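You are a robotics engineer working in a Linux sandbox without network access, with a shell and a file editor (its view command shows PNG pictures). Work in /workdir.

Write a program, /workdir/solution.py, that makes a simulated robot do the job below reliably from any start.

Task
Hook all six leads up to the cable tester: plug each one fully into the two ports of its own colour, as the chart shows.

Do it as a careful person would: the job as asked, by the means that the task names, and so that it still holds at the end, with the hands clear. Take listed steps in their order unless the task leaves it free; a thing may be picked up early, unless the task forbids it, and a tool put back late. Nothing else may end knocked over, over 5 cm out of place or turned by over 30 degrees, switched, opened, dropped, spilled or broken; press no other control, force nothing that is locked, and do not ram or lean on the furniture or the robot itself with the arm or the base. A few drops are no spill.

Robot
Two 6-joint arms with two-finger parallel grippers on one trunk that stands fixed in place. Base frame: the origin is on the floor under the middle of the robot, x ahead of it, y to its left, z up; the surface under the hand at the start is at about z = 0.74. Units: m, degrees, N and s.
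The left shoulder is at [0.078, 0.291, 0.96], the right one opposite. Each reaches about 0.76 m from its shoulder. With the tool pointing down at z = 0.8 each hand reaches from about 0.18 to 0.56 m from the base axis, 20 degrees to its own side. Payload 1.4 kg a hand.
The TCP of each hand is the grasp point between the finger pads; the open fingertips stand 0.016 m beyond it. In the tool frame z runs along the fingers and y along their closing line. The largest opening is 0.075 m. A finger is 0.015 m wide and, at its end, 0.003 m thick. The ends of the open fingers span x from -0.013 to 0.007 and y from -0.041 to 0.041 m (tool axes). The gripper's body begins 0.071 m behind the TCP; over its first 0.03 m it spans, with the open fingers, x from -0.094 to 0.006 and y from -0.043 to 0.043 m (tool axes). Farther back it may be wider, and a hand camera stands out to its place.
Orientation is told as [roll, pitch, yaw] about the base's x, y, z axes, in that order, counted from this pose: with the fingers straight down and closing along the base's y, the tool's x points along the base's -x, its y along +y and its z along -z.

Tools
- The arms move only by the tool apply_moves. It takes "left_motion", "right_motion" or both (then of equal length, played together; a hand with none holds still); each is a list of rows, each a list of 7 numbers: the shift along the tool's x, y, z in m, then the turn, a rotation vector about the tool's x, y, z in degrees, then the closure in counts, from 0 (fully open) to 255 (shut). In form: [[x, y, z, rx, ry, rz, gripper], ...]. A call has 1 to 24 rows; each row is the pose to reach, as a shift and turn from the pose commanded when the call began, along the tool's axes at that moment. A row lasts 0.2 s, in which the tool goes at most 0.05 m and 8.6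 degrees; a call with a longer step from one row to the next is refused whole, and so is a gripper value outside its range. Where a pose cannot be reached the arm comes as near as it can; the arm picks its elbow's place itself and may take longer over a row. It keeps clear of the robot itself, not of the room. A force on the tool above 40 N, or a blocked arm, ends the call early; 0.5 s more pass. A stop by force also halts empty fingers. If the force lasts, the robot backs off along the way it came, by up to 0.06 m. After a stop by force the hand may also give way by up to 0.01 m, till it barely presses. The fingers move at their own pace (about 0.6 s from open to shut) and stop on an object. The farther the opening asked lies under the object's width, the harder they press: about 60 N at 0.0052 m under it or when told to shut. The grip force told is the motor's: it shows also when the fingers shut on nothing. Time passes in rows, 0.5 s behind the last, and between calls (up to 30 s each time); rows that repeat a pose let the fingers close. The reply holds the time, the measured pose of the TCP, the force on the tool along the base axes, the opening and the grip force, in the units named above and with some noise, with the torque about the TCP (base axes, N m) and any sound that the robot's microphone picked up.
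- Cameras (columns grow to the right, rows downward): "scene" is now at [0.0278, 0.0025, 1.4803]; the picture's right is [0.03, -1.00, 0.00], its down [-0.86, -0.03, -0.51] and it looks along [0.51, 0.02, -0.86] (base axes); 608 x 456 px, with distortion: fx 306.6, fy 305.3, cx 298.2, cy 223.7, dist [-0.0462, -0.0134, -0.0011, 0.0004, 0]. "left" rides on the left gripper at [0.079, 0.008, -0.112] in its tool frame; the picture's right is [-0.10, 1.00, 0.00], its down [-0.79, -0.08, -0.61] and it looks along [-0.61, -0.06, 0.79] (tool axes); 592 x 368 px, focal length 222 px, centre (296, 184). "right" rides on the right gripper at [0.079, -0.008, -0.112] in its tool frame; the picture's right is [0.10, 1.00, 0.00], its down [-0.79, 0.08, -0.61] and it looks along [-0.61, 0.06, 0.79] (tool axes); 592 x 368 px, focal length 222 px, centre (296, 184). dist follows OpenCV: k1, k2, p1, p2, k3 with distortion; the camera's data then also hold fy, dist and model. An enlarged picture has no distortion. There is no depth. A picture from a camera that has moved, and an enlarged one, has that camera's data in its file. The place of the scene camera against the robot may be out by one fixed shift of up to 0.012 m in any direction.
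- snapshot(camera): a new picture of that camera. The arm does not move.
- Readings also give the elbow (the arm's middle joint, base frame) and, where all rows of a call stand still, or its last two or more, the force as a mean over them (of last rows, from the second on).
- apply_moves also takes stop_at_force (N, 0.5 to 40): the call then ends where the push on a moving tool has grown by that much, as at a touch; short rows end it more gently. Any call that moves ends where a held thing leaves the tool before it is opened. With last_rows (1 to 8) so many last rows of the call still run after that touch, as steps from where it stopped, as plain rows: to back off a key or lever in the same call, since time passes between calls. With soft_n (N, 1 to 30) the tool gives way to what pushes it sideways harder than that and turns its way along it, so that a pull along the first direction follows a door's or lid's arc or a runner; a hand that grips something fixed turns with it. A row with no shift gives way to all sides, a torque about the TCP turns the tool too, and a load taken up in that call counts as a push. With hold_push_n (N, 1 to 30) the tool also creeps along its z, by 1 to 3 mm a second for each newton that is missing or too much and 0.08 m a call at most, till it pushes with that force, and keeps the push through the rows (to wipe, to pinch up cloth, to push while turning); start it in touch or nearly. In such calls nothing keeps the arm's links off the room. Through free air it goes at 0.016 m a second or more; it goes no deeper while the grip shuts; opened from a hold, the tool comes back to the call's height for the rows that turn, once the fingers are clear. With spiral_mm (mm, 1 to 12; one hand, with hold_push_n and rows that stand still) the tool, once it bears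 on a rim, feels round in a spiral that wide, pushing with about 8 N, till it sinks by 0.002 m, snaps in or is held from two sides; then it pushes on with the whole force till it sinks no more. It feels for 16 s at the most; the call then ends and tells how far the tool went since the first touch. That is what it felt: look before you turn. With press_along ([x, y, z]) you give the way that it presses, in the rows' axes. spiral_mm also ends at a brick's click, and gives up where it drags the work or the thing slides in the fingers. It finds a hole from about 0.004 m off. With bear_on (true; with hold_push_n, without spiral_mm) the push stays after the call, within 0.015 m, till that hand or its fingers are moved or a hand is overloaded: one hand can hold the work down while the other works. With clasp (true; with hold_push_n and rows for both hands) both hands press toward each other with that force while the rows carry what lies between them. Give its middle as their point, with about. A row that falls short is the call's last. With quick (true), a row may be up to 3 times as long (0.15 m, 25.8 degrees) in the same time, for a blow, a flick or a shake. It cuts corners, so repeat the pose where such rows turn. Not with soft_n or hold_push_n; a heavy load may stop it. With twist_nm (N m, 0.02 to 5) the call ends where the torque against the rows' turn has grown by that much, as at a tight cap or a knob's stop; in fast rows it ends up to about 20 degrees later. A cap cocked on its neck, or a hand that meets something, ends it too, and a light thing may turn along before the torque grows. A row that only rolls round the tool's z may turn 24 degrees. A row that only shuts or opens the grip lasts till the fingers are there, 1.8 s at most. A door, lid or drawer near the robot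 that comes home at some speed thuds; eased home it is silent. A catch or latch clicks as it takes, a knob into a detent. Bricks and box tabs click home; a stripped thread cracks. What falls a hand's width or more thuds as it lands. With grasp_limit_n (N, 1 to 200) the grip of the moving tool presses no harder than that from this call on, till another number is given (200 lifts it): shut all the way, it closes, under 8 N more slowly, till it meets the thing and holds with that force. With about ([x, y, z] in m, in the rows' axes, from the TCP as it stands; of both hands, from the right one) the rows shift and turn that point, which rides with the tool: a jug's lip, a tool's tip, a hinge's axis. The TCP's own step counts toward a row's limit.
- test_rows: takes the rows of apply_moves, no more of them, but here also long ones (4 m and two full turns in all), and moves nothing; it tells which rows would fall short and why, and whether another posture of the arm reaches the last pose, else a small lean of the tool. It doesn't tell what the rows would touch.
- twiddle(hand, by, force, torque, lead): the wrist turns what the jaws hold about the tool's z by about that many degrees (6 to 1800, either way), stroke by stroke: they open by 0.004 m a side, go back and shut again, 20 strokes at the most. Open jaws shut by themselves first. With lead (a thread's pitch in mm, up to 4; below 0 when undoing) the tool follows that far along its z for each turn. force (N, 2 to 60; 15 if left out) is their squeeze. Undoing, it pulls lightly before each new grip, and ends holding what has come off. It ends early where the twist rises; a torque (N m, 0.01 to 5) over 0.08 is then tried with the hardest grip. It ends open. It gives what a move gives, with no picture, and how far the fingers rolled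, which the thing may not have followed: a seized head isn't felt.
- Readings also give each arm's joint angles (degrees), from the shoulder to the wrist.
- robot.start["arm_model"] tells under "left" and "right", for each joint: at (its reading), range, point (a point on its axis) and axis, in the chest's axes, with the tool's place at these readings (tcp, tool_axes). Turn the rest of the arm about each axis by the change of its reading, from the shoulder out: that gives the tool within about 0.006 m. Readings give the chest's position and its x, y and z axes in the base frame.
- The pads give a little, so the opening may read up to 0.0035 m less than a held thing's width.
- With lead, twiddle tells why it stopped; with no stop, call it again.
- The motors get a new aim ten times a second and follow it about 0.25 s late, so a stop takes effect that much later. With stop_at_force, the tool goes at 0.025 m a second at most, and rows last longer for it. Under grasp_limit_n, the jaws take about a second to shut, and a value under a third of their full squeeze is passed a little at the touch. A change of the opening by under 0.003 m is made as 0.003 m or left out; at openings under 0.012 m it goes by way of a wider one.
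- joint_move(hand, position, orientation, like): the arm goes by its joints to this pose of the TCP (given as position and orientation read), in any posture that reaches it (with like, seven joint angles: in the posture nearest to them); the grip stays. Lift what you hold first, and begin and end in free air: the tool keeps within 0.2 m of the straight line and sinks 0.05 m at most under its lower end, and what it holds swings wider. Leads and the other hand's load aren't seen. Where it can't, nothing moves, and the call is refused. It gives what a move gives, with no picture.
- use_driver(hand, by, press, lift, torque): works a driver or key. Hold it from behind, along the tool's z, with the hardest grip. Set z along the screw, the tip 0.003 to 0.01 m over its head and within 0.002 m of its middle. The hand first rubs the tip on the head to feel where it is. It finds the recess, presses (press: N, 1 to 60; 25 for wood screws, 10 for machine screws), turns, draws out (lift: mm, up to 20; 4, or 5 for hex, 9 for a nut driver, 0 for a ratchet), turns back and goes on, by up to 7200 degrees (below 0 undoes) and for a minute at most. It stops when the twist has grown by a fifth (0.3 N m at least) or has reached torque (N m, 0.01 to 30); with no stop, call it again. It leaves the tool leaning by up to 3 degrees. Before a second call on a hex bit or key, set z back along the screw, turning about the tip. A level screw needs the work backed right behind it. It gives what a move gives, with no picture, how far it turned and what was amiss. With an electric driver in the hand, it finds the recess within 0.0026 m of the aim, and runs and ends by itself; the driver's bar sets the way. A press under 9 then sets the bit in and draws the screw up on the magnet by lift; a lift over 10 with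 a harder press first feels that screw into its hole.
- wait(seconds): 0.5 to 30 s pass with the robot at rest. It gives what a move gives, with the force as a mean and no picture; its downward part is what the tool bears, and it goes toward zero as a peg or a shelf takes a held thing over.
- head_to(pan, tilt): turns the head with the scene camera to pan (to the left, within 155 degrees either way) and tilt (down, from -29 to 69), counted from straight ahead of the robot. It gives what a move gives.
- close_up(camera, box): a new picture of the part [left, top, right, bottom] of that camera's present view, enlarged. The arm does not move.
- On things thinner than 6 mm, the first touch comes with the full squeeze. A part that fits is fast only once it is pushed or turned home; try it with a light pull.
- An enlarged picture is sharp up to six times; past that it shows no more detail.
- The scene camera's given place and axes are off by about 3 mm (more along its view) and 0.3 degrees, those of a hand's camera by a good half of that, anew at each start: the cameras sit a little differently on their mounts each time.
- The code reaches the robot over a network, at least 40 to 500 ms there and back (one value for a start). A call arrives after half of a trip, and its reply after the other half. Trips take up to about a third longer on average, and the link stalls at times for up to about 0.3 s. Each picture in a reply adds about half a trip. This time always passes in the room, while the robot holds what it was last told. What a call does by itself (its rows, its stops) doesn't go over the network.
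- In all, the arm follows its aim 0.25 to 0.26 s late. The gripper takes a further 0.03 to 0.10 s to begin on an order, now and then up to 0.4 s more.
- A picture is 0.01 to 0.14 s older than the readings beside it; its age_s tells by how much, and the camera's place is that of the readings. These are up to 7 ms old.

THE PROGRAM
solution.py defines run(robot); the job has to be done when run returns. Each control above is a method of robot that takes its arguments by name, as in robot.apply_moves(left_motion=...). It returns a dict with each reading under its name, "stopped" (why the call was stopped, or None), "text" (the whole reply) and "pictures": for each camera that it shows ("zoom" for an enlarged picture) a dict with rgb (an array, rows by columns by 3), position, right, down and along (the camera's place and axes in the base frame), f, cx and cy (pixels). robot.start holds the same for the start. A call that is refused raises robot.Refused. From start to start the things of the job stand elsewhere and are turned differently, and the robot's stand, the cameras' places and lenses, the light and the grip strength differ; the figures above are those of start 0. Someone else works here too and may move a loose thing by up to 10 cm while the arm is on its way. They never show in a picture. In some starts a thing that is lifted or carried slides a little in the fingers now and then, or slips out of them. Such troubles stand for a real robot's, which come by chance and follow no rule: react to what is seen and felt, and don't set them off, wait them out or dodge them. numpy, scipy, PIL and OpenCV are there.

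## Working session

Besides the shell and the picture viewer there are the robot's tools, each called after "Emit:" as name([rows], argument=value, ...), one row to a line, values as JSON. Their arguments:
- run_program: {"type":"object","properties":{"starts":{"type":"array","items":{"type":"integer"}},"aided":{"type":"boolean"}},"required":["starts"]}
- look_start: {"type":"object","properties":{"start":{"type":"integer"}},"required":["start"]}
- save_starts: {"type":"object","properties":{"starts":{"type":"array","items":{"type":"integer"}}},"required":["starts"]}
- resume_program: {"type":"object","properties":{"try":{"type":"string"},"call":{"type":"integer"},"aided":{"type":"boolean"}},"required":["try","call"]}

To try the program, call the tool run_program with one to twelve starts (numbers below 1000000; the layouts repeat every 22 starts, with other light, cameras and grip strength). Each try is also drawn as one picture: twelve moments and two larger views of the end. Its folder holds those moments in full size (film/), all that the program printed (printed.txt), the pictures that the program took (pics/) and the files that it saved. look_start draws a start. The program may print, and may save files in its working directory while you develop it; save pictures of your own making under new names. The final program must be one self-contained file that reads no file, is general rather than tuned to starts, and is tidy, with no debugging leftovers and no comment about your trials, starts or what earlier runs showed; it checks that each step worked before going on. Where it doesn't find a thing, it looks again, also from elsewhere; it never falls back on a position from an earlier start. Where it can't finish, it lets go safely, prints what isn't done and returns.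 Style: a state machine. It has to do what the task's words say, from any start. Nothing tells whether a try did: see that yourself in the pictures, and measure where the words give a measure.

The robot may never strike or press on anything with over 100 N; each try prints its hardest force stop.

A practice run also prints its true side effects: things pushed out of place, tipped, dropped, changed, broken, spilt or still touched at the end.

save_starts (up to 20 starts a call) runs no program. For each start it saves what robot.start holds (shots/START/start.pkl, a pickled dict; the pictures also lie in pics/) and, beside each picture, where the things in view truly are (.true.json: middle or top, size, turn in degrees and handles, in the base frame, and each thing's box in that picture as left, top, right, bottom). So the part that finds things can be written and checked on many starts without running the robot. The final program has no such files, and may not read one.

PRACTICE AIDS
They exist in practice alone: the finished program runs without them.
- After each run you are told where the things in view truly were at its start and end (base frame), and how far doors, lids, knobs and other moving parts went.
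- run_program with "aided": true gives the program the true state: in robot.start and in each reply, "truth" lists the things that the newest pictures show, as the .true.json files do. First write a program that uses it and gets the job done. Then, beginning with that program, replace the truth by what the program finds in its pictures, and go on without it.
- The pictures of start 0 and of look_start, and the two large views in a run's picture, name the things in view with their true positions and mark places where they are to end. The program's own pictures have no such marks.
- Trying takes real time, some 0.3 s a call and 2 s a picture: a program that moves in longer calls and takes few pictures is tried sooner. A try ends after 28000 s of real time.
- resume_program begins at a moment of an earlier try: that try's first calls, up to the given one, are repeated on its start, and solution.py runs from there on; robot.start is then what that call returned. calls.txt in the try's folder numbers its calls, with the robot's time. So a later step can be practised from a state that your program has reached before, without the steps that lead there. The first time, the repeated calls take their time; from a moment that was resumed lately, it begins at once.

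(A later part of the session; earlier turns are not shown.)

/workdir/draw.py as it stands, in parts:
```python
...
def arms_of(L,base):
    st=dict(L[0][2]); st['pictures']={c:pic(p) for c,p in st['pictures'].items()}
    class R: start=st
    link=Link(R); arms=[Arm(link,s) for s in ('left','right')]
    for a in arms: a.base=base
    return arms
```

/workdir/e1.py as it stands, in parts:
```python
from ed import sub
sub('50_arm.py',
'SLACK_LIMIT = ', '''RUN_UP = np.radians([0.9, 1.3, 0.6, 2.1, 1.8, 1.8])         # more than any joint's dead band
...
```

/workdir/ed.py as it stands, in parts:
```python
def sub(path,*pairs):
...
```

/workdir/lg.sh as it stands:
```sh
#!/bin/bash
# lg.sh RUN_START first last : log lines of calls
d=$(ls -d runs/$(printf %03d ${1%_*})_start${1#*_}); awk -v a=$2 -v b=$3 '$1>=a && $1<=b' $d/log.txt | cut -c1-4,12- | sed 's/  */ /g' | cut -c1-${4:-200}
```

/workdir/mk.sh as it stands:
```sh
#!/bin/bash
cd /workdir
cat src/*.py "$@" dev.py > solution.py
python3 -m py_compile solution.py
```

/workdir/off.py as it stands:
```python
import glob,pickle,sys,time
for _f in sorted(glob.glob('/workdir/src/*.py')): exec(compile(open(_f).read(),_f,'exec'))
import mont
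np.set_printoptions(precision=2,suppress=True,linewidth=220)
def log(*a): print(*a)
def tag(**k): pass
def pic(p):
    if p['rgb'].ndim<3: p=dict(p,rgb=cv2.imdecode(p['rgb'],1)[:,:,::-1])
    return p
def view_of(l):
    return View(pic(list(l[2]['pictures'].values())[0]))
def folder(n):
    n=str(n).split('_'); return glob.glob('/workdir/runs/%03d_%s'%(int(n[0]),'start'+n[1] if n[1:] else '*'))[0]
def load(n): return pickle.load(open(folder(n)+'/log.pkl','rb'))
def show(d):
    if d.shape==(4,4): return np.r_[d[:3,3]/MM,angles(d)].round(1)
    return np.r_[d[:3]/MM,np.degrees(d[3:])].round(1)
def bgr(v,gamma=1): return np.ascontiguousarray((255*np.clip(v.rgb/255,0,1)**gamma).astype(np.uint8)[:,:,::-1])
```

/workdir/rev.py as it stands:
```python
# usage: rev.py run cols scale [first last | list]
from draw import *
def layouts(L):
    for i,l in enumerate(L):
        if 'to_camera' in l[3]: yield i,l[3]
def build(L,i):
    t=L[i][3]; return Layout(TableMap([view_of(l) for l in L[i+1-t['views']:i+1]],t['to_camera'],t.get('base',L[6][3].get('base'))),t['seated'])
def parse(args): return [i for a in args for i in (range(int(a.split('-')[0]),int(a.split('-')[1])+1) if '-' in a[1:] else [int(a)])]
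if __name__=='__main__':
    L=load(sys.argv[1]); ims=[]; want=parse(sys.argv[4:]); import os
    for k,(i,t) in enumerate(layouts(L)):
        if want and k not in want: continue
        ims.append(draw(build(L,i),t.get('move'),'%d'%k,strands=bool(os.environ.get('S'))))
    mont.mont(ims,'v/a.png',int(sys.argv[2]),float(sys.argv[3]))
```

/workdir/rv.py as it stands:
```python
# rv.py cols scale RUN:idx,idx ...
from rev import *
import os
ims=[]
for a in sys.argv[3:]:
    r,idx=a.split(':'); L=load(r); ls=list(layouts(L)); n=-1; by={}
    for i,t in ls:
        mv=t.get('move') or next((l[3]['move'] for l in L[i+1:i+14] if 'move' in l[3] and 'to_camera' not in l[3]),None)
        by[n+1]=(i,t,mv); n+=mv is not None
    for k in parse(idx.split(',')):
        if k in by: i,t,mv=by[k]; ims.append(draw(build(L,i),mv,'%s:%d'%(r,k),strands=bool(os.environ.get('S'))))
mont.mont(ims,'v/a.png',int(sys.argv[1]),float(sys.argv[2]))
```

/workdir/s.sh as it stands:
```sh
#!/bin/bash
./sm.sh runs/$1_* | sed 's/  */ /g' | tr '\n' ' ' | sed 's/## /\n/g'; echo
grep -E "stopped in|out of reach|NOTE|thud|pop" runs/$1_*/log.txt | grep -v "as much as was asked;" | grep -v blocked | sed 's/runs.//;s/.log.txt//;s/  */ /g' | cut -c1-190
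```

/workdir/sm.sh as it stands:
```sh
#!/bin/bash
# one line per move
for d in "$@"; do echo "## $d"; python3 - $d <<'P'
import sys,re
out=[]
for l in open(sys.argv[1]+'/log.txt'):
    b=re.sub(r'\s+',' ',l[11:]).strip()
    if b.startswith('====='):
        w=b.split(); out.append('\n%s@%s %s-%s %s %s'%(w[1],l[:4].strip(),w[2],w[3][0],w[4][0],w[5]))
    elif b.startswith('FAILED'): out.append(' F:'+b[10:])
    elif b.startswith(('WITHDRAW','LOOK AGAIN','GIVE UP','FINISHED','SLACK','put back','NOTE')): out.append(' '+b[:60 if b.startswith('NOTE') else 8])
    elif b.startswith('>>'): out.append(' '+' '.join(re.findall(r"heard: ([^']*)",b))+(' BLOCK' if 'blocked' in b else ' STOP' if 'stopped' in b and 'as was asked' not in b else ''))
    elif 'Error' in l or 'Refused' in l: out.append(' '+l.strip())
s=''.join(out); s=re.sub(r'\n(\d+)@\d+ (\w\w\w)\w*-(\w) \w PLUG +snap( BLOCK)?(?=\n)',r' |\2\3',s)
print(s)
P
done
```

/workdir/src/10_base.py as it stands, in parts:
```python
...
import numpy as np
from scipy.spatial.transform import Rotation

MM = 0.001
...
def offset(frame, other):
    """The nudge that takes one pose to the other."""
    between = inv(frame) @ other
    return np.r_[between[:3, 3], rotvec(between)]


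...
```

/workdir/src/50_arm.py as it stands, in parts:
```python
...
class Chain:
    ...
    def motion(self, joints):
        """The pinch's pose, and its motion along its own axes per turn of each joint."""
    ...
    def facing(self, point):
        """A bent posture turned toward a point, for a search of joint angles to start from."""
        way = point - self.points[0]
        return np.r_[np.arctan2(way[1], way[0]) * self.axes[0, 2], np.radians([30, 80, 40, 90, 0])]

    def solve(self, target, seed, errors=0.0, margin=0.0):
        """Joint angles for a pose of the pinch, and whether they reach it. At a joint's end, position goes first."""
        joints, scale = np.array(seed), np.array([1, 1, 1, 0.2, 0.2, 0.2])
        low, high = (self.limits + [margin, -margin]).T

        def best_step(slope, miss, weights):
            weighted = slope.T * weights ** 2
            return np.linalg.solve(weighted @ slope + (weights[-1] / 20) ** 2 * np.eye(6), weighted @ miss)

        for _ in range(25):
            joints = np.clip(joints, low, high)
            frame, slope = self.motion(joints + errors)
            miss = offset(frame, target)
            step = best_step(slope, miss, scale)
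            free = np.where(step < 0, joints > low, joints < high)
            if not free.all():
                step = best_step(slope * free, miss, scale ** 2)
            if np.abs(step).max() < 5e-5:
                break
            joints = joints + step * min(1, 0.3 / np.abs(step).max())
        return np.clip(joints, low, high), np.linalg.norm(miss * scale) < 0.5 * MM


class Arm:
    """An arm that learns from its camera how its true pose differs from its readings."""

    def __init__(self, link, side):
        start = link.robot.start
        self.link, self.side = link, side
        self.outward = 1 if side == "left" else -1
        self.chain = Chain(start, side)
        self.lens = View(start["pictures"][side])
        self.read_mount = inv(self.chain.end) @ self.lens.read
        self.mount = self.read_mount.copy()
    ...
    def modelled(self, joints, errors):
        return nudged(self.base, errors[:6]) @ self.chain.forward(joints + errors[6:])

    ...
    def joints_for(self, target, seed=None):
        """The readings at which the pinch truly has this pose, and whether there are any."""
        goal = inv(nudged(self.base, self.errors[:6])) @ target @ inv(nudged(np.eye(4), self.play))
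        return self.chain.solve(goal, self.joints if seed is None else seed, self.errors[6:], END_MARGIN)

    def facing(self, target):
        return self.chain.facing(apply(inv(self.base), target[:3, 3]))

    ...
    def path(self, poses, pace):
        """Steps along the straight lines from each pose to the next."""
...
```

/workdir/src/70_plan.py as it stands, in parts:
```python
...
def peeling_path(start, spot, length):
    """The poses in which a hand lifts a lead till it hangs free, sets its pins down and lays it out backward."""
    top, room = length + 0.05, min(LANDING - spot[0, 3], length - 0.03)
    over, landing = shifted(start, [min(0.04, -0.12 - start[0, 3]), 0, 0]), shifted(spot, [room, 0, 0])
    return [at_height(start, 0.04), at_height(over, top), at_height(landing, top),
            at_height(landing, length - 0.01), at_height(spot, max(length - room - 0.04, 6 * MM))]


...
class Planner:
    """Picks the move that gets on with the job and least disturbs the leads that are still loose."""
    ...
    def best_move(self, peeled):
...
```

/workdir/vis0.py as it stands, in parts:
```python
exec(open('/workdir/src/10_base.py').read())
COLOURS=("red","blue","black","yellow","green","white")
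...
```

```bash
cd /workdir && ./s.sh 030 | sed -E 's/\|[a-z]{3}[SR] ?/./g' | cut -c1-1500; ./lg.sh 30_88 118 142 160; cat t17.py; ls
```

```text
runs/030_start17  0@25 white-R l LIFT 1@46 red-S r LIFT 2@67 white-S l PLUG snap NOTE upset yellow 3@103 yellow-S l PEEL ..6@184 blue-S l TUG .8@230 yellow-R l PEEL F:take_cable 9@246 yellow-R l PEEL .11@304 red-S r TUG ...15@413 black-S r LIFT ..18@495 yellow-R l LIFT .20@545 yellow-R r PLUG snap FINISHED 
runs/030_start52  ..2@87 green-R r PLUG snap NOTE upset yellow 3@119 yellow-S l PEEL 4@136 white-R l TUG 5@152 white-S l PEEL ...9@270 yellow-R l SLIDE F:take_plug 10@286 yellow-R l SLIDE 11@303 white-S l SLIDE 12@320 yellow-R l SLIDE 13@337 black-S r LIFT .15@391 black-S r LIFT .17@444 white-R l SLIDE 18@461 white-R l SLIDE 19@478 yellow-R l LIFT ..22@558 white-R l SLIDE 23@575 white-R l TUG  24@591 white-R l TUG  25@607 white-R l TUG  26@623 white-R l SLIDE 27@640 white-R l SLIDE 28@657 white-R l PEEL 29@677 white-R l TUG  30@693 white-R l SLIDE 31@710 white-S l PEEL  32@729 white-R l SLIDE 33@746 white-R l TUG 34@762 white-R l TUG .36@812 white-R r TUG F:take_cable 37@827 white-R r PLUG snap BLOCK FINISHED 
runs/030_start88  ...3@123 green-S r PEEL NOTE strays [ -73.8 -155. 277.7 0. 40. 90. ] F:peel 4@144 green-R r SLIDE F:take_plug 5@160 green-R r PLUG F:take_plug .7@205 green-R r SLIDE F:take_plug 8@220 white-R l TUG .10@274 green-R r SLIDE F:take_plug 11@289 green-S r SLIDE F:take_plug .13@331 green-R r SLIDE F:take_plug 14@348 green-S r TUG  15@364 green-S r PEEL  16@383 green-R r PLUG WITHDRAW snap .18@467 black-S r TUG  19@483 yellow-R l TUG  20@499 black-S r SLIDE 21@516 yellow-R l LIFT .23@568 yellow-R r PLUG F:gauge put back .25@621 black-S r SLIDE 26@638 black-S r SLIDE 27@655 black-R r PEEL 28@674 black-S r LIFT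 F:take_plug NOTE roll [ -94.6 -324.3 9. -58. -0. 16. ] 29@691 black-S r LIFT 30@711 black-R r PLUG F:take_plug NOTE roll [ -96.7 -406.8 9. 58. -0. -40. ] 31@728 black-R r PLUG F:take_plug NOTE roll [ -95.4 -403. 9. 58. -0. -40. ] 32@745 black-R r PEEL  33@765 black-S r SLIDE F:take_plug NOTE roll [ -79.8 -370.5 9. -58. -0. 13. ] 34@782 black-S r TUG  35@798 black-S r SLIDE 36@815 black-S r SLIDE 37@832 black-R r PEEL  38@851 black-S r LIFT F:take_plug NOTE roll [ -93.9 -340.9 9. -58. -0. 7. ] 39@868 black-S r LIFT F:take_plug NOTE roll [ -95. -350.7 9. -58. -0. 1.5] 40@885 black-S r LIFT F:take_plug NOTE roll [ -95.5 -359.8 9. -58. -0. -1.5] .42@932 black-S r LIFT 43@953 black-S l PLUG F:take_plug 44@963 black-S l PLUG F:take_plug 45@973 black-S r TUG  46@989 black-S r LIFT F:take_plug 47@1000 black-S r LIFT  48@1022 black-S l PLUG F:take_plug 49@1032 black-S 
runs/030_start90  .1@61 red-S r LIFT 2@81 red-R r PLUG snap NOTE upset yellow 3@113 yellow-S l PEEL F:take_cable ..6@198 red-S r PLUG WITHDRAW snap 7@241 white-R r PLUG BLOCK BLOCK BLOCK BLOCK NOTE flush? 27.00 [0. 0. 0. 0. 0. 0.] 0.68 WITHDRAW F:gauge put back ..10@374 green-S r TUG .12@422 yellow-R l LIFT .14@472 yellow-R r LIFT .16@523 black-S r LIFT .18@577 black-S r PLUG snap FINISHED 
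030_start17: 103 154.7 NOTE upset yellow
030_start52: 119 172.1 NOTE upset yellow
030_start88: 133 220.9 NOTE strays [ -73.8 -155. 277.7 0. 40. 90. ]
030_start88: 683 1195.0 NOTE roll [ -94.6 -324.3 9. -58. -0. 16. ]
030_start88: 720 1263.9 NOTE roll [ -96.7 -406.8 9. 58. -0. -40. ]
030_start88: 737 1296.9 NOTE roll [ -95.4 -403. 9. 58. -0. -40. ]
030_start88: 774 1374.2 NOTE roll [ -79.8 -370.5 9. -58. -0. 13. ]
030_start88: 860 1532.6 NOTE roll [ -93.9 -340.9 9. -58. -0. 7. ]
030_start88: 877 1565.6 NOTE roll [ -95. -350.7 9. -58. -0. 1.5]
030_start88: 894 1598.0 NOTE roll [ -95.5 -359.8 9. -58. -0. -1.5]
030_start90: 113 158.5 NOTE upset yellow
030_start90: 277 393.1 NOTE flush? 27.00 [0. 0. 0. 0. 0. 0.] 0.68
 123 ranks gre-S 0.9 gre-R 0.9 red-S 1.6 blu-R 2.5 whi-R 3.1 bla-S 5.9 yel-R 6.0 bla-R 12.0 yel-S 12.0
 123 ===== 3 green SEND right PEEL [-292.9 -143.3 2.5] [40. 0.] [-295. -150. 90.]
 129 >> ["stopped in row 6 (right hand): the force on the tool changed by as much as was asked; the commanded pose now lies on the row's line, as far along as t
 130 shut [-2.1 0.1 1.5 0.1 0.2 -0.2] width 1.60 13.00 60.50
 133 NOTE strays [ -73.8 -155. 277.7 0. 40. 90. ]
 134 FAILED in peel
# replan offline: t17.py cols scale RUN:idx,idx ...
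from rev import *
ims=[]
for a in sys.argv[3:]:
    r,idx=a.split(':'); L=load(r); ls=list(layouts(L))
    base=[l[3]['base'] for l in L if 'base' in l[3]][0]
    for k in parse(idx.split(',')):
        i,t=ls[k]; t.setdefault('base',base); lay=build(L,i); arms=arms_of(L,base)
        for arm,e in zip(arms,t['errors']): arm.errors=e
        t0=time.time(); print(r,k,end=''); m=Planner(lay,arms,t.get('setbacks',{n:[] for n in PORTS})).best_move([])
        if m: print('   ->',m.way,m.end.name,m.arm.side,show(m.stance)[4:],'%.1fs'%(time.time()-t0))
        ims.append(draw(lay,m and (m.end.name,m.arm.side,m.place@m.stance,m.spot,m.way),'%s:%d'%(r,k),strands=bool(__import__("os").environ.get("S"))))
mont.mont(ims,'v/a.png',int(sys.argv[1]),float(sys.argv[2]))
__pycache__
an1.py
an2.py
an3.py
an4.py
an5.py
an6.py
an7.py
dev.py
draw.py
e1.py
e2.py
e3.py
ed.py
exp.py
exp_insert.py
fits.pkl
fits2.pkl
gaps.pkl
geo0.py
geo1.py
greys.pkl
kin.py
lg.sh
lib0.py
mk.sh
mont.py
off.py
old
pics
pics.py
replay.py
res4.pkl
rev.py
runs
rv.py
s.sh
setup_exp.py
shots
sm.sh
solution.py
src
start0
t1.py
t10.py
t11.py
t12.py
t13.py
t14.py
t15.py
t16.py
t17.py
t18.py
t19.py
t2.py
t20.py
t21.py
t22.py
t23.py
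t24.py
t25.py
t26.py
t27.py
t28.py
t29.py
t3.py
t30.py
t31.py
t32.py
t33.py
t34.py
t35.py
t36.py
t37.py
t38.py
t39.py
t4.py
t40.py
t41.py
t42.py
t43.py
t5.py
t6.py
t7.py
t8.py
t9.py
v
vis0.py
x16.py
x17.py
x18.py
x19.py
x20.py
x21.py
```

```bash
cd /workdir && cat rev.py; cat ed.py; python3 rv.py 2 0.8 30_88:3,4 28_88:3,4
```

```text
# usage: rev.py run cols scale [first last | list]
from draw import *
def layouts(L):
    for i,l in enumerate(L):
        if 'to_camera' in l[3]: yield i,l[3]
def build(L,i):
    t=L[i][3]; return Layout(TableMap([view_of(l) for l in L[i+1-t['views']:i+1]],t['to_camera'],t.get('base',L[6][3].get('base'))),t['seated'])
def parse(args): return [i for a in args for i in (range(int(a.split('-')[0]),int(a.split('-')[1])+1) if '-' in a[1:] else [int(a)])]
if __name__=='__main__':
    L=load(sys.argv[1]); ims=[]; want=parse(sys.argv[4:]); import os
    for k,(i,t) in enumerate(layouts(L)):
        if want and k not in want: continue
        ims.append(draw(build(L,i),t.get('move'),'%d'%k,strands=bool(os.environ.get('S'))))
    mont.mont(ims,'v/a.png',int(sys.argv[2]),float(sys.argv[3]))
def sub(path,*pairs):
    path='/workdir/src/'+path; s=open(path).read()
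    for a,b in zip(pairs[::2],pairs[1::2]):
        if isinstance(a,tuple):
            assert s.count(a[0])==1,(path,s.count(a[0]),a[0])
            i=s.index(a[0]); j=len(s) if a[1] is None else s.index(a[1],i+1); s=s[:i]+b+s[j:]; continue
        assert s.count(a)==1,(path,s.count(a),a)
        s=s.replace(a,b)
    open(path,'w').write(s)
```

View /workdir/v/a.png

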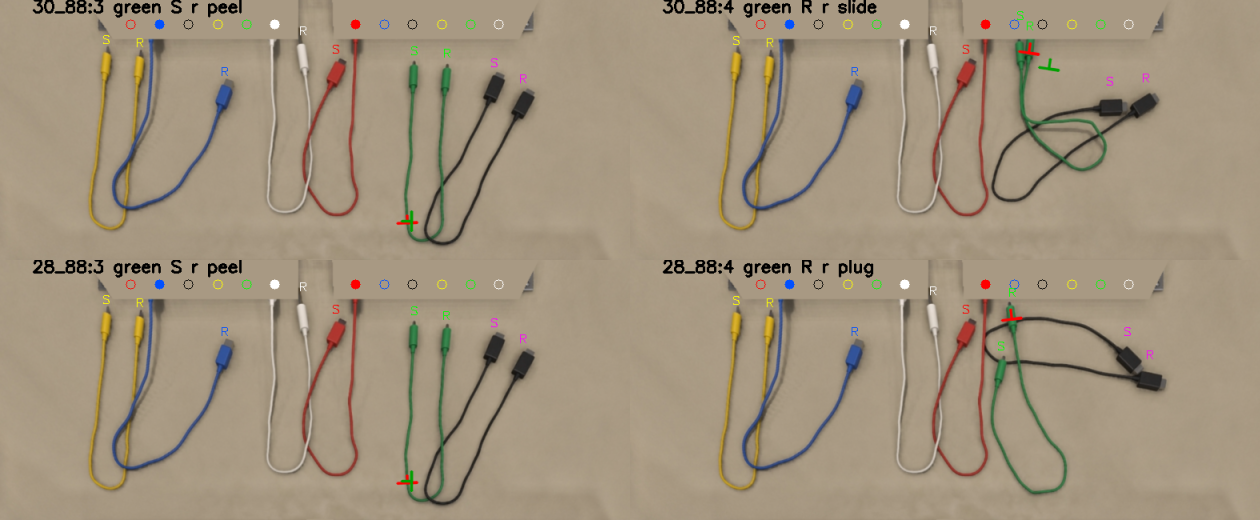

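```bash
cd /workdir && cat draw.py | head -40; cat > t44.py <<'E'
from rev import *
L=load('30_88'); ls=list(layouts(L)); base=[l[3]['base'] for l in L if 'base' in l[3]][0]
i,t=ls[3]; t.setdefault('base',base); lay=build(L,i); arms=arms_of(L,base)
for arm,e in zip(arms,t['errors']): arm.errors=e
m=Planner(lay,arms,t['setbacks']).best_move([])
arm=m.arm; print(m.way,m.length,show(m.place@m.stance),show(m.spot@m.stance))
print(np.degrees(arm.chain.limits))
P=peeling_path(m.place@m.stance,m.spot@m.stance,m.length)
for p in P: print(show(p))
j=arm.facing(P[0])
for p in arm.path(P,0.02):
    j=arm.joints_for(p,j)[0]; print(show(p),np.degrees(j).round(0),show(offset(p,arm.modelled(j,arm.errors))))
for k in range(130,136): print(k,L[k][0],L[k][2].get('right_joint angles'),L[k][2].get('right_position'),L[k][2].get('right_orientation'))
E
python3 t44.py
```

```text
from off import *
COL=dict(zip(COLOURS,[(0,0,255),(255,80,0),(255,0,255),(0,255,255),(0,255,0),(255,255,255)]))
def poly(im,p,c,closed=False,w=1): cv2.polylines(im,[(map_cells(p)*16).astype(np.int32)],closed,c,w,cv2.LINE_AA,4)
def draw(lay,move=None,txt='',strands=True):
    M=lay.table; im=np.clip(M.rgb[:,:,::-1]*1.25,0,255).astype(np.uint8).copy()
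    for n,p in PORTS.items(): cv2.circle(im,tuple(map_cells(p+[.012,0,0]).astype(int)),6,COL[n[0]] if n[0]!='black' else (0,0,0),-1 if n in lay.seated else 1)
    if strands:
        for n,pts in lay.strands.items():
            for p in map_cells(pts)[::2]: cv2.circle(im,tuple(p.astype(int)),1,(255,0,255) if n in lay.seated else (255,255,0),-1)
    for n,e in lay.ends.items():
        cv2.putText(im,n[1][0],tuple(map_cells(e.point+[.035,.005]).astype(int)),0,.5,COL[n[0]],1)
    if move:
        for G,c in ((move[2],(0,0,255)),(move[3],(0,160,0))):
            if G is not None: poly(im,apply(G,[[0,.015,0],[0,-.015,0],[0,0,0],[.015,0,0]]),c,w=2)
        txt+=" %s %s %s %s"%(move[0][0],move[0][1][0],move[1][0],move[4] if len(move)>4 else "")
    cv2.putText(im,txt,(110,55),0,.7,(0,0,0),2)
    return im[40:365,70:-70]
def arms_of(L,base):
    st=dict(L[0][2]); st['pictures']={c:pic(p) for c,p in st['pictures'].items()}
    class R: start=st
    link=Link(R); arms=[Arm(link,s) for s in ('left','right')]
    for a in arms: a.base=base
    return arms
  ranks gre-S 0.9 gre-R 0.9 red-S 1.6 blu-R 2.5 whi-R 3.1 bla-S 5.9 yel-R 6.0 bla-R 12.0 yel-S 12.0
peel 0.32499999999999996 [-293.1 -143.3    0.     0.    40.     2.5] [-290. -155.    0.    0.   40.   90.]
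[[-148.  173.]
 [ -88.  118.]
 [  16.  175.]
 [ -88.   88.]
 [   2.  178.]
 [-118.  118.]]
[-293.1 -143.3   40.     0.    40.     2.5]
[-253.1 -143.3  375.     0.    40.     2.5]
[ -45. -155.  375.    0.   40.   90.]
[ -45. -155.  315.    0.   40.   90.]
[-290. -155.   40.    0.   40.   90.]
[-290.8 -143.3   59.7    0.    40.     2.5] [ 40.  22. 117.  39.  90.  39.] [-0. -0. -0.  0. -0.  0.]
[-288.4 -143.3   79.4    0.    40.     2.5] [ 40.  20. 115.  44.  90.  39.] [-0. -0. -0.  0. -0.  0.]
[-286.  -143.3   99.1    0.    40.     2.5] [ 40.  18. 112.  48.  90.  38.] [-0. -0. -0.  0. -0.  0.]
[-283.7 -143.3  118.8    0.    40.     2.5] [ 39.  17. 109.  53.  90.  38.] [-0. -0. -0.  0. -0.  0.]
[-281.3 -143.3  138.5    0.    40.     2.5] [ 39.  16. 106.  57.  90.  38.] [-0. -0. -0.  0. -0.  0.]
[-279.  -143.3  158.2    0.    40.     2.5] [ 39.  15. 102.  61.  90.  38.] [-0. -0. -0.  0. -0.  0.]
[-276.6 -143.3  177.9    0.    40.     2.5] [38. 15. 98. 66. 90. 37.] [-0. -0. -0.  0. -0.  0.]
[-274.3 -143.3  197.6    0.    40.     2.5] [38. 14. 94. 70. 90. 37.] [-0. -0. -0.  0. -0.  0.]
[-271.9 -143.3  217.4    0.    40.     2.5] [38. 15. 89. 75. 90. 37.] [-0. -0. -0.  0. -0.  0.]
[-269.6 -143.3  237.1    0.    40.     2.5] [38. 15. 83. 80. 90. 37.] [-0. -0. -0.  0. -0.  0.]
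[-267.2 -143.3  256.8    0.    40.     2.5] [37. 16. 78. 84. 90. 36.] [-0. -0. -0.  0. -0.  0.]
[-264.9 -143.3  276.5    0.    40.     2.5] [37. 14. 76. 85. 90. 36.] [ 0.2 -0.1 -0.3  1.9 -2.8  1.4]
[-262.5 -143.3  296.2    0.    40.     2.5] [37. 11. 74. 85. 89. 36.] [ 0.4 -0.1 -0.7  4.  -6.1  3. ]
[-260.2 -143.3  315.9    0.    40.     2.5] [36.  9. 72. 85. 89. 35.] [ 0.7 -0.1 -1.1  6.1 -9.4  4.5]
[-257.8 -143.3  335.6    0.    40.     2.5] [36.  7. 70. 85. 89. 35.] [  0.9  -0.1  -1.4   8.1 -12.6   6. ]
[-255.5 -143.3  355.3    0.    40.     2.5] [35.  5. 68. 85. 88. 35.] [  1.2  -0.   -1.7  10.2 -15.8   7.4]
[-253.1 -143.3  375.     0.    40.     2.5] [35.  4. 65. 85. 88. 35.] [  1.4  -0.   -1.9  12.2 -19.    8.7]
[-242.7 -143.9  375.    -0.    40.     6.9] [34.  6. 63. 85. 88. 30.] [  1.4  -0.   -2.   10.8 -20.7   7.7]
[-232.3 -144.4  375.     0.    40.    11.2] [34.  8. 61. 85. 88. 26.] [  1.3  -0.1  -2.1   9.3 -22.2   6.5]
[-221.9 -145.   375.     0.    40.    15.6] [34. 10. 58. 85. 89. 21.] [  1.3  -0.1  -2.1   7.7 -23.6   5.3]
[-211.5 -145.6  375.    -0.    40.    20. ] [34. 12. 56. 85. 89. 16.] [  1.2  -0.1  -2.2   5.9 -24.9   4. ]
[-201.1 -146.2  375.    -0.    40.    24.4] [34. 13. 54. 85. 90. 11.] [  1.2  -0.1  -2.3   3.9 -25.9   2.7]
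[-190.7 -146.8  375.    -0.    40.    28.7] [33. 15. 51. 85. 90.  6.] [  1.1  -0.   -2.4   1.9 -26.7   1.3]
[-180.3 -147.4  375.     0.    40.    33.1] [33. 17. 49. 85. 90.  2.] [  1.    0.   -2.4  -0.3 -27.3  -0.2]
[-169.9 -148.   375.     0.    40.    37.5] [33. 19. 47. 85. 91. -3.] [  1.    0.1  -2.5  -2.5 -27.6  -1.6]
[-159.5 -148.6  375.    -0.    40.    41.9] [33. 20. 45. 85. 91. -8.] [  0.9   0.1  -2.6  -4.8 -27.6  -3.1]
[-149.1 -149.1  375.     0.    40.    46.2] [ 33.  22.  43.  85.  92. -13.] [  0.9   0.2  -2.6  -7.1 -27.4  -4.6]
[-138.6 -149.7  375.     0.    40.    50.6] [ 33.  23.  41.  85.  92. -18.] [  0.8   0.3  -2.7  -9.4 -26.8  -6.1]
[-128.2 -150.3  375.     0.    40.    55. ] [ 33.  25.  39.  85.  92. -23.] [  0.8   0.4  -2.7 -11.7 -26.   -7.5]
[-117.8 -150.9  375.     0.    40.    59.4] [ 33.  27.  37.  85.  93. -28.] [  0.8   0.5  -2.7 -14.  -24.9  -8.8]
[-107.4 -151.5  375.     0.    40.    63.7] [ 33.  28.  35.  85.  93. -33.] [  0.7   0.7  -2.7 -16.1 -23.6 -10.1]
[ -97.  -152.1  375.     0.    40.    68.1] [ 33.  29.  34.  85.  93. -38.] [  0.7   0.8  -2.7 -18.2 -22.  -11.3]
[ -86.6 -152.7  375.     0.    40.    72.5] [ 32.  31.  32.  85.  94. -43.] [  0.7   1.   -2.7 -20.1 -20.1 -12.4]
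[ -76.2 -153.2  375.     0.    40.    76.9] [ 32.  32.  30.  85.  94. -48.] [  0.7   1.1  -2.7 -21.9 -18.1 -13.3]
[ -65.8 -153.8  375.     0.    40.    81.2] [ 32.  34.  28.  85.  94. -54.] [  0.8   1.3  -2.7 -23.5 -15.9 -14.2]
[ -55.4 -154.4  375.     0.    40.    85.6] [ 31.  35.  27.  85.  94. -59.] [  0.8   1.4  -2.7 -24.9 -13.5 -14.9]
[ -45. -155.  375.   -0.   40.   90.] [ 31.  37.  25.  85.  94. -64.] [  0.9   1.6  -2.6 -26.2 -11.  -15.5]
[ -45. -155.  360.   -0.   40.   90.] [ 31.  37.  26.  85.  94. -63.] [  0.8   1.5  -2.4 -24.2 -10.4 -14.5]
[ -45. -155.  345.   -0.   40.   90.] [ 31.  38.  28.  85.  93. -63.] [  0.7   1.4  -2.2 -22.2  -9.7 -13.4]
[ -45. -155.  330.   -0.   40.   90.] [ 30.  39.  29.  85.  93. -63.] [  0.6   1.3  -2.  -20.4  -9.1 -12.3]
[ -45. -155.  315.   -0.   40.   90.] [ 30.  41.  30.  85.  93. -62.] [  0.5   1.2  -1.8 -18.5  -8.4 -11.3]
[ -57.9 -155.   300.5    0.    40.    90. ] [ 31.  39.  34.  85.  92. -61.] [  0.5   1.   -1.5 -15.6  -7.5  -9.7]
[ -70.8 -155.   286.1   -0.    40.    90. ] [ 31.  39.  39.  85.  92. -59.] [  0.4   0.8  -1.2 -12.8  -6.5  -8.1]
[ -83.7 -155.   271.6    0.    40.    90. ] [ 32.  38.  42.  85.  92. -58.] [  0.3   0.6  -1.  -10.1  -5.3  -6.5]
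[ -96.6 -155.   257.1    0.    40.    90. ] [ 33.  38.  46.  85.  91. -57.] [ 0.2  0.5 -0.7 -7.4 -4.1 -4.9]
[-109.5 -155.   242.6   -0.    40.    90. ] [ 33.  38.  49.  85.  91. -56.] [ 0.2  0.3 -0.5 -4.9 -2.8 -3.3]
[-122.4 -155.   228.2   -0.    40.    90. ] [ 34.  38.  53.  85.  91. -55.] [ 0.1  0.1 -0.2 -2.4 -1.4 -1.6]
[-135.3 -155.   213.7    0.    40.    90. ] [ 35.  38.  56.  85.  90. -54.] [-0.  0. -0. -0.  0. -0.]
[-148.2 -155.   199.2    0.    40.    90. ] [ 36.  34.  65.  79.  90. -53.] [-0.  0. -0. -0. -0. -0.]
[-161.1 -155.   184.7    0.    40.    90. ] [ 37.  31.  73.  74.  90. -52.] [-0.  0. -0. -0. -0. -0.]
[-173.9 -155.   170.3    0.    40.    90. ] [ 38.  29.  80.  70.  90. -51.] [-0.  0. -0. -0. -0. -0.]
[-186.8 -155.   155.8    0.    40.    90. ] [ 39.  27.  86.  65.  90. -49.] [-0.  0. -0. -0. -0. -0.]
[-199.7 -155.   141.3    0.    40.    90. ] [ 41.  25.  92.  61.  90. -48.] [-0.  0. -0. -0. -0. -0.]
[-212.6 -155.   126.8    0.    40.    90. ] [ 42.  24.  97.  57.  90. -47.] [-0.  0. -0. -0. -0. -0.]
[-225.5 -155.   112.4   -0.    40.    90. ] [ 43.  23. 102.  54.  90. -46.] [-0.  0. -0. -0. -0. -0.]
[-238.4 -155.    97.9    0.    40.    90. ] [ 45.  23. 106.  50.  90. -44.] [-0.  0. -0. -0. -0. -0.]
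[-251.3 -155.    83.4    0.    40.    90. ] [ 46.  22. 110.  46.  90. -43.] [-0.  0. -0. -0. -0.  0.]
[-264.2 -155.    68.9    0.    40.    90. ] [ 48.  22. 114.  42.  90. -41.] [-0.  0. -0. -0. -0.  0.]
[-277.1 -155.    54.5    0.    40.    90. ] [ 49.  22. 118.  38.  90. -39.] [-0.  0. -0. -0. -0.  0.]
[-290. -155.   40.    0.   40.   90.] [ 51.  23. 121.  34.  90. -38.] [-0.  0. -0. -0. -0.  0.]
130 apply_moves [41.3, 30.0, 0.0, 122.8, 25.4, 89.7, 39.8] [0.2594, -0.0861, 0.757] [1.3, -1.2, 1.5]
131 close_up None None None
132 apply_moves [35.0, 2.9, 0.0, 67.8, 85.6, 87.4, 35.2] [0.2934, -0.0963, 1.1281] [16.2, -17.7, -2.2]
133 apply_moves [30.5, 36.3, 0.0, 27.1, 83.3, 93.6, -64.4] [0.5012, -0.0977, 1.1271] [-31.8, -11.0, 96.9]
134 apply_moves [29.4, 47.0, 0.0, 23.0, 83.8, 93.0, -33.2] [0.5075, -0.0854, 1.0494] [-17.3, -20.1, 64.9]
135 apply_moves [29.8, 44.7, 0.0, 89.9, 19.6, 93.4, -31.8] [0.504, -0.0837, 0.7874] [-17.0, -20.0, 63.9]
```

```bash
cd /workdir && cp -r src old/src_v6 && python3 - <<'E'
from ed import sub
sub('10_base.py','from scipy.spatial.transform import Rotation','from scipy.optimize import lsq_linear\nfrom scipy.spatial.transform import Rotation')
sub('50_arm.py',('        joints, scale = np.array(seed), np.array([1, 1, 1, 0.2, 0.2, 0.2])','\n\nclass Arm:'),
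'''        low, high = (self.limits + [margin, -margin]).T
        joints, scale = np.clip(seed, low, high), np.array([1, 1, 1, 0.2, 0.2, 0.2])

        def damped(slope, miss, weights):
            return np.vstack([slope * weights[:, None], np.eye(6) * weights[-1] / 20]), np.r_[miss * weights, np.zeros(6)]

        for _ in range(25):
            frame, slope = self.motion(joints + errors)
            miss = offset(frame, target)
            step = np.linalg.lstsq(*damped(slope, miss, scale), rcond=None)[0]
            if np.any(np.where(step < 0, joints - low, high - joints) < 1e-9):
                step = lsq_linear(*damped(slope, miss, scale ** 2), (low - joints, high - joints), "bvls", 1e-12).x
            if np.abs(step).max() < 5e-5:
                break
            joints = np.clip(joints + step * min(1, 0.3 / np.abs(step).max()), low, high)
        return joints, np.linalg.norm(miss * scale) < 0.5 * MM
''')
E
cat off.py | head -20
cat >> t44.py <<'E'
print('from actual')
j=np.radians([30.5,36.3,27.1,83.3,93.6,-64.4]); arm.joints=j
for p in arm.path([arm.pinch]+P[3:],0.015)[:14]:
    j=arm.joints_for(p,j)[0]; print(show(p),np.degrees(j).round(0),show(offset(p,arm.modelled(j,arm.errors))))
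E
./mk.sh; time python3 t44.py | sed -n '1,2p;/from actual/,$p'; python3 rv.py 3 0.62 30_88:25-36
```

```text
import glob,pickle,sys,time
for _f in sorted(glob.glob('/workdir/src/*.py')): exec(compile(open(_f).read(),_f,'exec'))
import mont
np.set_printoptions(precision=2,suppress=True,linewidth=220)
def log(*a): print(*a)
def tag(**k): pass
def pic(p):
    if p['rgb'].ndim<3: p=dict(p,rgb=cv2.imdecode(p['rgb'],1)[:,:,::-1])
    return p
def view_of(l):
    return View(pic(list(l[2]['pictures'].values())[0]))
def folder(n):
    n=str(n).split('_'); return glob.glob('/workdir/runs/%03d_%s'%(int(n[0]),'start'+n[1] if n[1:] else '*'))[0]
def load(n): return pickle.load(open(folder(n)+'/log.pkl','rb'))
def show(d):
    if d.shape==(4,4): return np.r_[d[:3,3]/MM,angles(d)].round(1)
    return np.r_[d[:3]/MM,np.degrees(d[3:])].round(1)
def bgr(v,gamma=1): return np.ascontiguousarray((255*np.clip(v.rgb/255,0,1)**gamma).astype(np.uint8)[:,:,::-1])
  ranks gre-S 0.9 gre-R 0.9 red-S 1.6 blu-R 2.5 whi-R 3.1 bla-S 5.9 yel-R 6.0 bla-R 12.0 yel-S 12.0
peel 0.32499999999999996 [-293.1 -143.3    0.     0.    40.     2.5] [-290. -155.    0.    0.   40.   90.]
from actual
[ -42.7 -155.6  362.9  -30.8   26.1   77.9] [ 30.  38.  25.  85.  93. -64.] [-0.   0.1 -0.1 -1.4 -0.6 -0.8]
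[ -43.  -155.5  358.5  -28.    27.4   79. ] [ 30.  38.  26.  85.  93. -64.] [ 0.   0.3 -0.2 -3.1 -1.2 -1.8]
[ -43.2 -155.5  354.2  -25.2   28.6   80.1] [ 30.  38.  26.  85.  92. -64.] [ 0.   0.5 -0.3 -4.7 -1.9 -2.8]
[ -43.4 -155.4  349.8  -22.4   29.9   81.2] [ 30.  38.  27.  85.  92. -64.] [ 0.   0.6 -0.5 -6.3 -2.6 -3.8]
[ -43.6 -155.4  345.5  -19.6   31.2   82.3] [ 30.  38.  27.  85.  92. -64.] [ 0.1  0.7 -0.6 -7.9 -3.3 -4.8]
[ -43.8 -155.3  341.1  -16.8   32.4   83.4] [ 30.  39.  28.  85.  92. -64.] [ 0.1  0.8 -0.8 -9.5 -3.9 -5.7]
[ -44.  -155.3  336.8  -14.    33.7   84.5] [ 30.  39.  28.  85.  92. -64.] [  0.2   0.9  -0.9 -11.1  -4.6  -6.7]
[ -44.2 -155.2  332.4  -11.2   34.9   85.6] [ 30.  39.  28.  85.  92. -64.] [  0.2   1.   -1.1 -12.6  -5.4  -7.6]
[ -44.4 -155.2  328.1   -8.4   36.2   86.7] [ 30.  40.  29.  85.  92. -63.] [  0.3   1.1  -1.3 -14.2  -6.1  -8.6]
[ -44.6 -155.1  323.7   -5.6   37.5   87.8] [ 30.  40.  29.  85.  92. -63.] [  0.4   1.2  -1.4 -15.7  -6.8  -9.5]
[ -44.8 -155.1  319.4   -2.8   38.7   88.9] [ 30.  40.  30.  85.  92. -63.] [  0.4   1.2  -1.6 -17.1  -7.6 -10.4]
[ -45. -155.  315.   -0.   40.   90.] [ 30.  41.  30.  85.  93. -62.] [  0.5   1.2  -1.8 -18.5  -8.4 -11.3]
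[ -54.8 -155.   304.     0.    40.    90. ] [ 31.  40.  33.  85.  93. -61.] [  0.5   1.1  -1.5 -16.3  -7.7 -10.1]
[ -64.6 -155.   293.     0.    40.    90. ] [ 31.  39.  37.  85.  92. -60.] [  0.4   0.9  -1.3 -14.1  -7.   -8.9]
real	0m2.847s
user	0m2.921s
sys	0m0.092s
```

View /workdir/v/a.png

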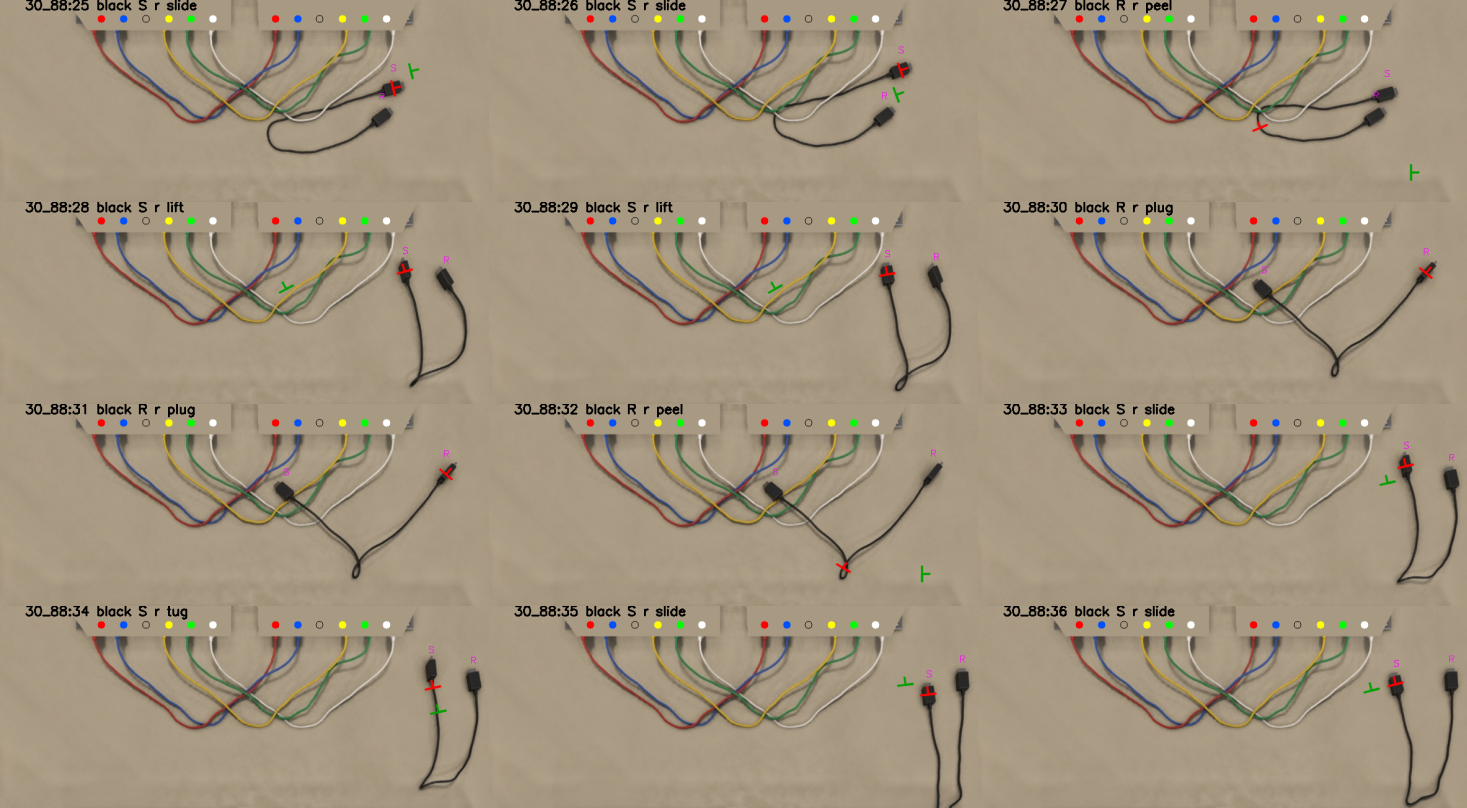

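```bash
cd /workdir && grep -H "PEEL" runs/02[0-8]_*/log.txt | sed 's/runs.//;s/.log.txt//;s/  */ /g' | cut -c1-150; for r in 021 022 023 024 025 026 027 028; do echo -n "$r: "; for d in runs/${r}_*; do echo -n "${d##*start}:$(grep -c ===== $d/log.txt)$(grep -q FINISHED $d/log.txt || echo F) "; done; echo; done
```

```text
020_start0: 117 124.0 ===== 3 green RETURN right PEEL [-302.4 -196.7 -15. ] [ 40. 180.] [-290. -150. -90.]
020_start0: 126 141.2 ===== 4 green SEND right PEEL [-293.1 -143.3 8.5] [40. 0.] [-295. -150. 90.]
020_start3: 190 300.9 ===== 6 yellow SEND left PEEL [-284.3 159.4 116. ] [ 40. 180.] [-294. 350. 90.]
020_start5: 132 155.9 ===== 4 white RETURN left PEEL [-302.9 198.9 -107. ] [40. 0.] [-296. 60. -90.]
020_start7: 106 135.8 ===== 3 green SEND right PEEL [-290.8 -225.3 40. ] [40. 0.] [-285. -190. 90.]
020_start8: 121 145.7 ===== 3 white RETURN right PEEL [-300.6 113.4 -14. ] [ 40. 180.] [-291. 50. -90.]
020_start8: 130 165.0 ===== 4 white SEND right PEEL [-288.3 165. -14. ] [40. 0.] [-291. 50. 90.]
021_start22: 117 158.0 ===== 3 green SEND right PEEL [-288.2 -142.7 4.5] [40. 0.] [-290. -150. 90.]
021_start27: 134 189.3 ===== 4 white SEND left PEEL [-296.1 208.1 34.5] [ 40. 180.] [-296. 60. 90.]
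021_start27: 151 218.4 ===== 5 white RETURN left PEEL [-296.2 161.9 -39. ] [40. 0.] [-301. 60. -90.]
021_start29: 157 222.5 ===== 5 green SEND right PEEL [-291.3 -224.2 36.5] [40. 0.] [-295. -180. 90.]
021_start31: 170 177.5 ===== 4 yellow RETURN left PEEL [-290.1 282.2 1. ] [40. 0.] [-294. 380. -90.]
021_start32: 147 174.6 ===== 4 black RETURN right PEEL [-276.1 -177.3 -83. ] [40. 0.] [-292. -380. -90.]
021_start32: 166 212.3 ===== 5 black SEND right PEEL [-296.1 -355. 63. ] [ 40. 180.] [-292. -380. 90.]
025_start44: 121 126.8 ===== 3 green SEND right PEEL [-290.1 -142.5 1. ] [40. 0.] [-290. -150. 90.]
025_start47: 166 244.2 ===== 5 yellow SEND left PEEL [-288. 166.4 114.5] [ 40. 180.] [-294. 350. 90.]
025_start49: 138 164.7 ===== 4 white RETURN left PEEL [-294.3 159.5 -37.5] [40. 0.] [-296. 60. -90.]
025_start51: 163 208.6 ===== 5 green SEND right PEEL [-291. -225.3 39.5] [40. 0.] [-295. -180. 90.]
025_start52: 113 121.8 ===== 3 white RETURN left PEEL [-296. 112.5 -13.5] [40. 0.] [-306. 40. -90.]
025_start53: 151 205.3 ===== 4 yellow RETURN left PEEL [-290.6 284.3 7. ] [40. 0.] [-294. 380. -90.]
025_start54: 166 189.8 ===== 5 black RETURN right PEEL [-290. -199.4 -84. ] [40. 0.] [-292. -380. -90.]
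025_start54: 185 227.7 ===== 6 black SEND right PEEL [-300.1 -346.8 66. ] [ 40. 180.] [-292. -380. 90.]
026_start11: 222 233.8 ===== 5 yellow SEND left PEEL [-291.1 367.7 -13. ] [40. 0.] [-299. 380. 90.]
026_start11: 242 269.7 ===== 6 yellow RETURN left PEEL [-292.6 367.2 31. ] [40. 0.] [-289. 380. -90.]
026_start12: 139 155.1 ===== 4 green RETURN right PEEL [-293.4 13.7 -113.5] [ 40. 180.] [-290. -160. -90.]
026_start13: 120 149.7 ===== 3 green SEND right PEEL [-288.2 -153.4 11. ] [40. 0.] [-295. -150. 90.]
026_start14: 139 164.1 ===== 4 white RETURN left PEEL [-295.8 53.8 -12.5] [40. 0.] [-296. 50. -90.]
026_start15: 137 176.8 ===== 4 green RETURN right PEEL [-288.1 -119.9 -16. ] [40. 0.] [-290. -150. -90.]
026_start16: 141 214.8 ===== 4 green SEND right PEEL [-289.5 -18.1 -23. ] [40. 0.] [-290. -180. 90.]
026_start16: 161 260.6 ===== 5 green RETURN right PEEL [-287.7 -193.2 22.5] [40. 0.] [-265. -160. -90.]
026_start21: 141 161.2 ===== 4 green RETURN right PEEL [-238.8 -137.6 -38.5] [40. 0.] [-240. -150. -90.]
027_start13: 116 143.7 ===== 3 green SEND right PEEL [-288.4 -153.4 13. ] [40. 0.] [-295. -160. 90.]
027_start53: 149 209.9 ===== 4 yellow RETURN left PEEL [-287.9 284.9 7. ] [40. 0.] [-294. 380. -90.]
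028_start33: 171 224.4 ===== 5 yellow SEND left PEEL [-290.6 366.7 -17. ] [40. 0.] [-299. 380. 90.]
028_start33: 191 264.2 ===== 6 yellow RETURN left PEEL [-292.1 354. 31. ] [40. 0.] [-289. 380. -90.]
028_start34: 122 137.9 ===== 3 green RETURN right PEEL [-278.4 -59.1 -40. ] [40. 0.] [-295. -160. -90.]
028_start36: 139 170.7 ===== 4 white RETURN left PEEL [-291. 53.2 -4.5] [40. 0.] [-296. 50. -90.]
028_start38: 135 204.9 ===== 4 green SEND right PEEL [-289.1 -17. -22.5] [40. 0.] [-290. -180. 90.]
028_start43: 139 214.9 ===== 4 green RETURN right PEEL [-241.2 -135. -40.5] [40. 0.] [-240. -150. -90.]
028_start88: 122 188.4 ===== 3 green SEND right PEEL [-292.9 -143.3 2.5] [40. 0.] [-295. -150. 90.]
028_start93: 133 189.0 ===== 4 white RETURN left PEEL [-298.3 170.3 -55. ] [40. 0.] [-296. 60. -90.]
028_start95: 160 204.5 ===== 5 green SEND right PEEL [-292.5 -226. 43.5] [40. 0.] [-290. -180. 90.]
028_start97: 155 193.5 ===== 4 yellow RETURN left PEEL [-289.3 285.5 5. ] [40. 0.] [-294. 380. -90.]
021: 22:18 24:17 26:14 27:23 28:34 29:24 31:41F 32:25 
022: runs/022_*:F 
023: runs/023_*:F 
024: 31:0F 
025: 220002:20 44:21 45:15 46:18 47:18 48:14 49:18 50:18 51:34 52:18 53:18 54:22 
026: 11:18 12:29 13:16 14:28 15:17 16:30 17:16 18:17 19:15 20:25 21:23 
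027: 13:23 17:24 53:29 
028: 33:20 34:21 36:19 38:21 40:16 42:27 43:17 88:61F 90:18 93:20 95:25 97:19 grep: runs/022_*/log.txt: No such file or directory
grep: runs/022_*/log.txt: No such file or directory
grep: runs/023_*/log.txt: No such file or directory
grep: runs/023_*/log.txt: No such file or directory
```

```bash
cd /workdir && python3 rv.py 4 0.5 21_22:4 25_44:4 20_0:5 25_47:6 25_49:5 25_51:6 25_52:4 25_53:5 25_54:5,6,7 21_32:5 26_11:6 26_12:5 26_13:4 26_14:5 26_15:5 26_16:5 26_21:5 28_34:4 28_38:5 28_93:5 28_95:6 28_97:5
```

```text
(no output)
```

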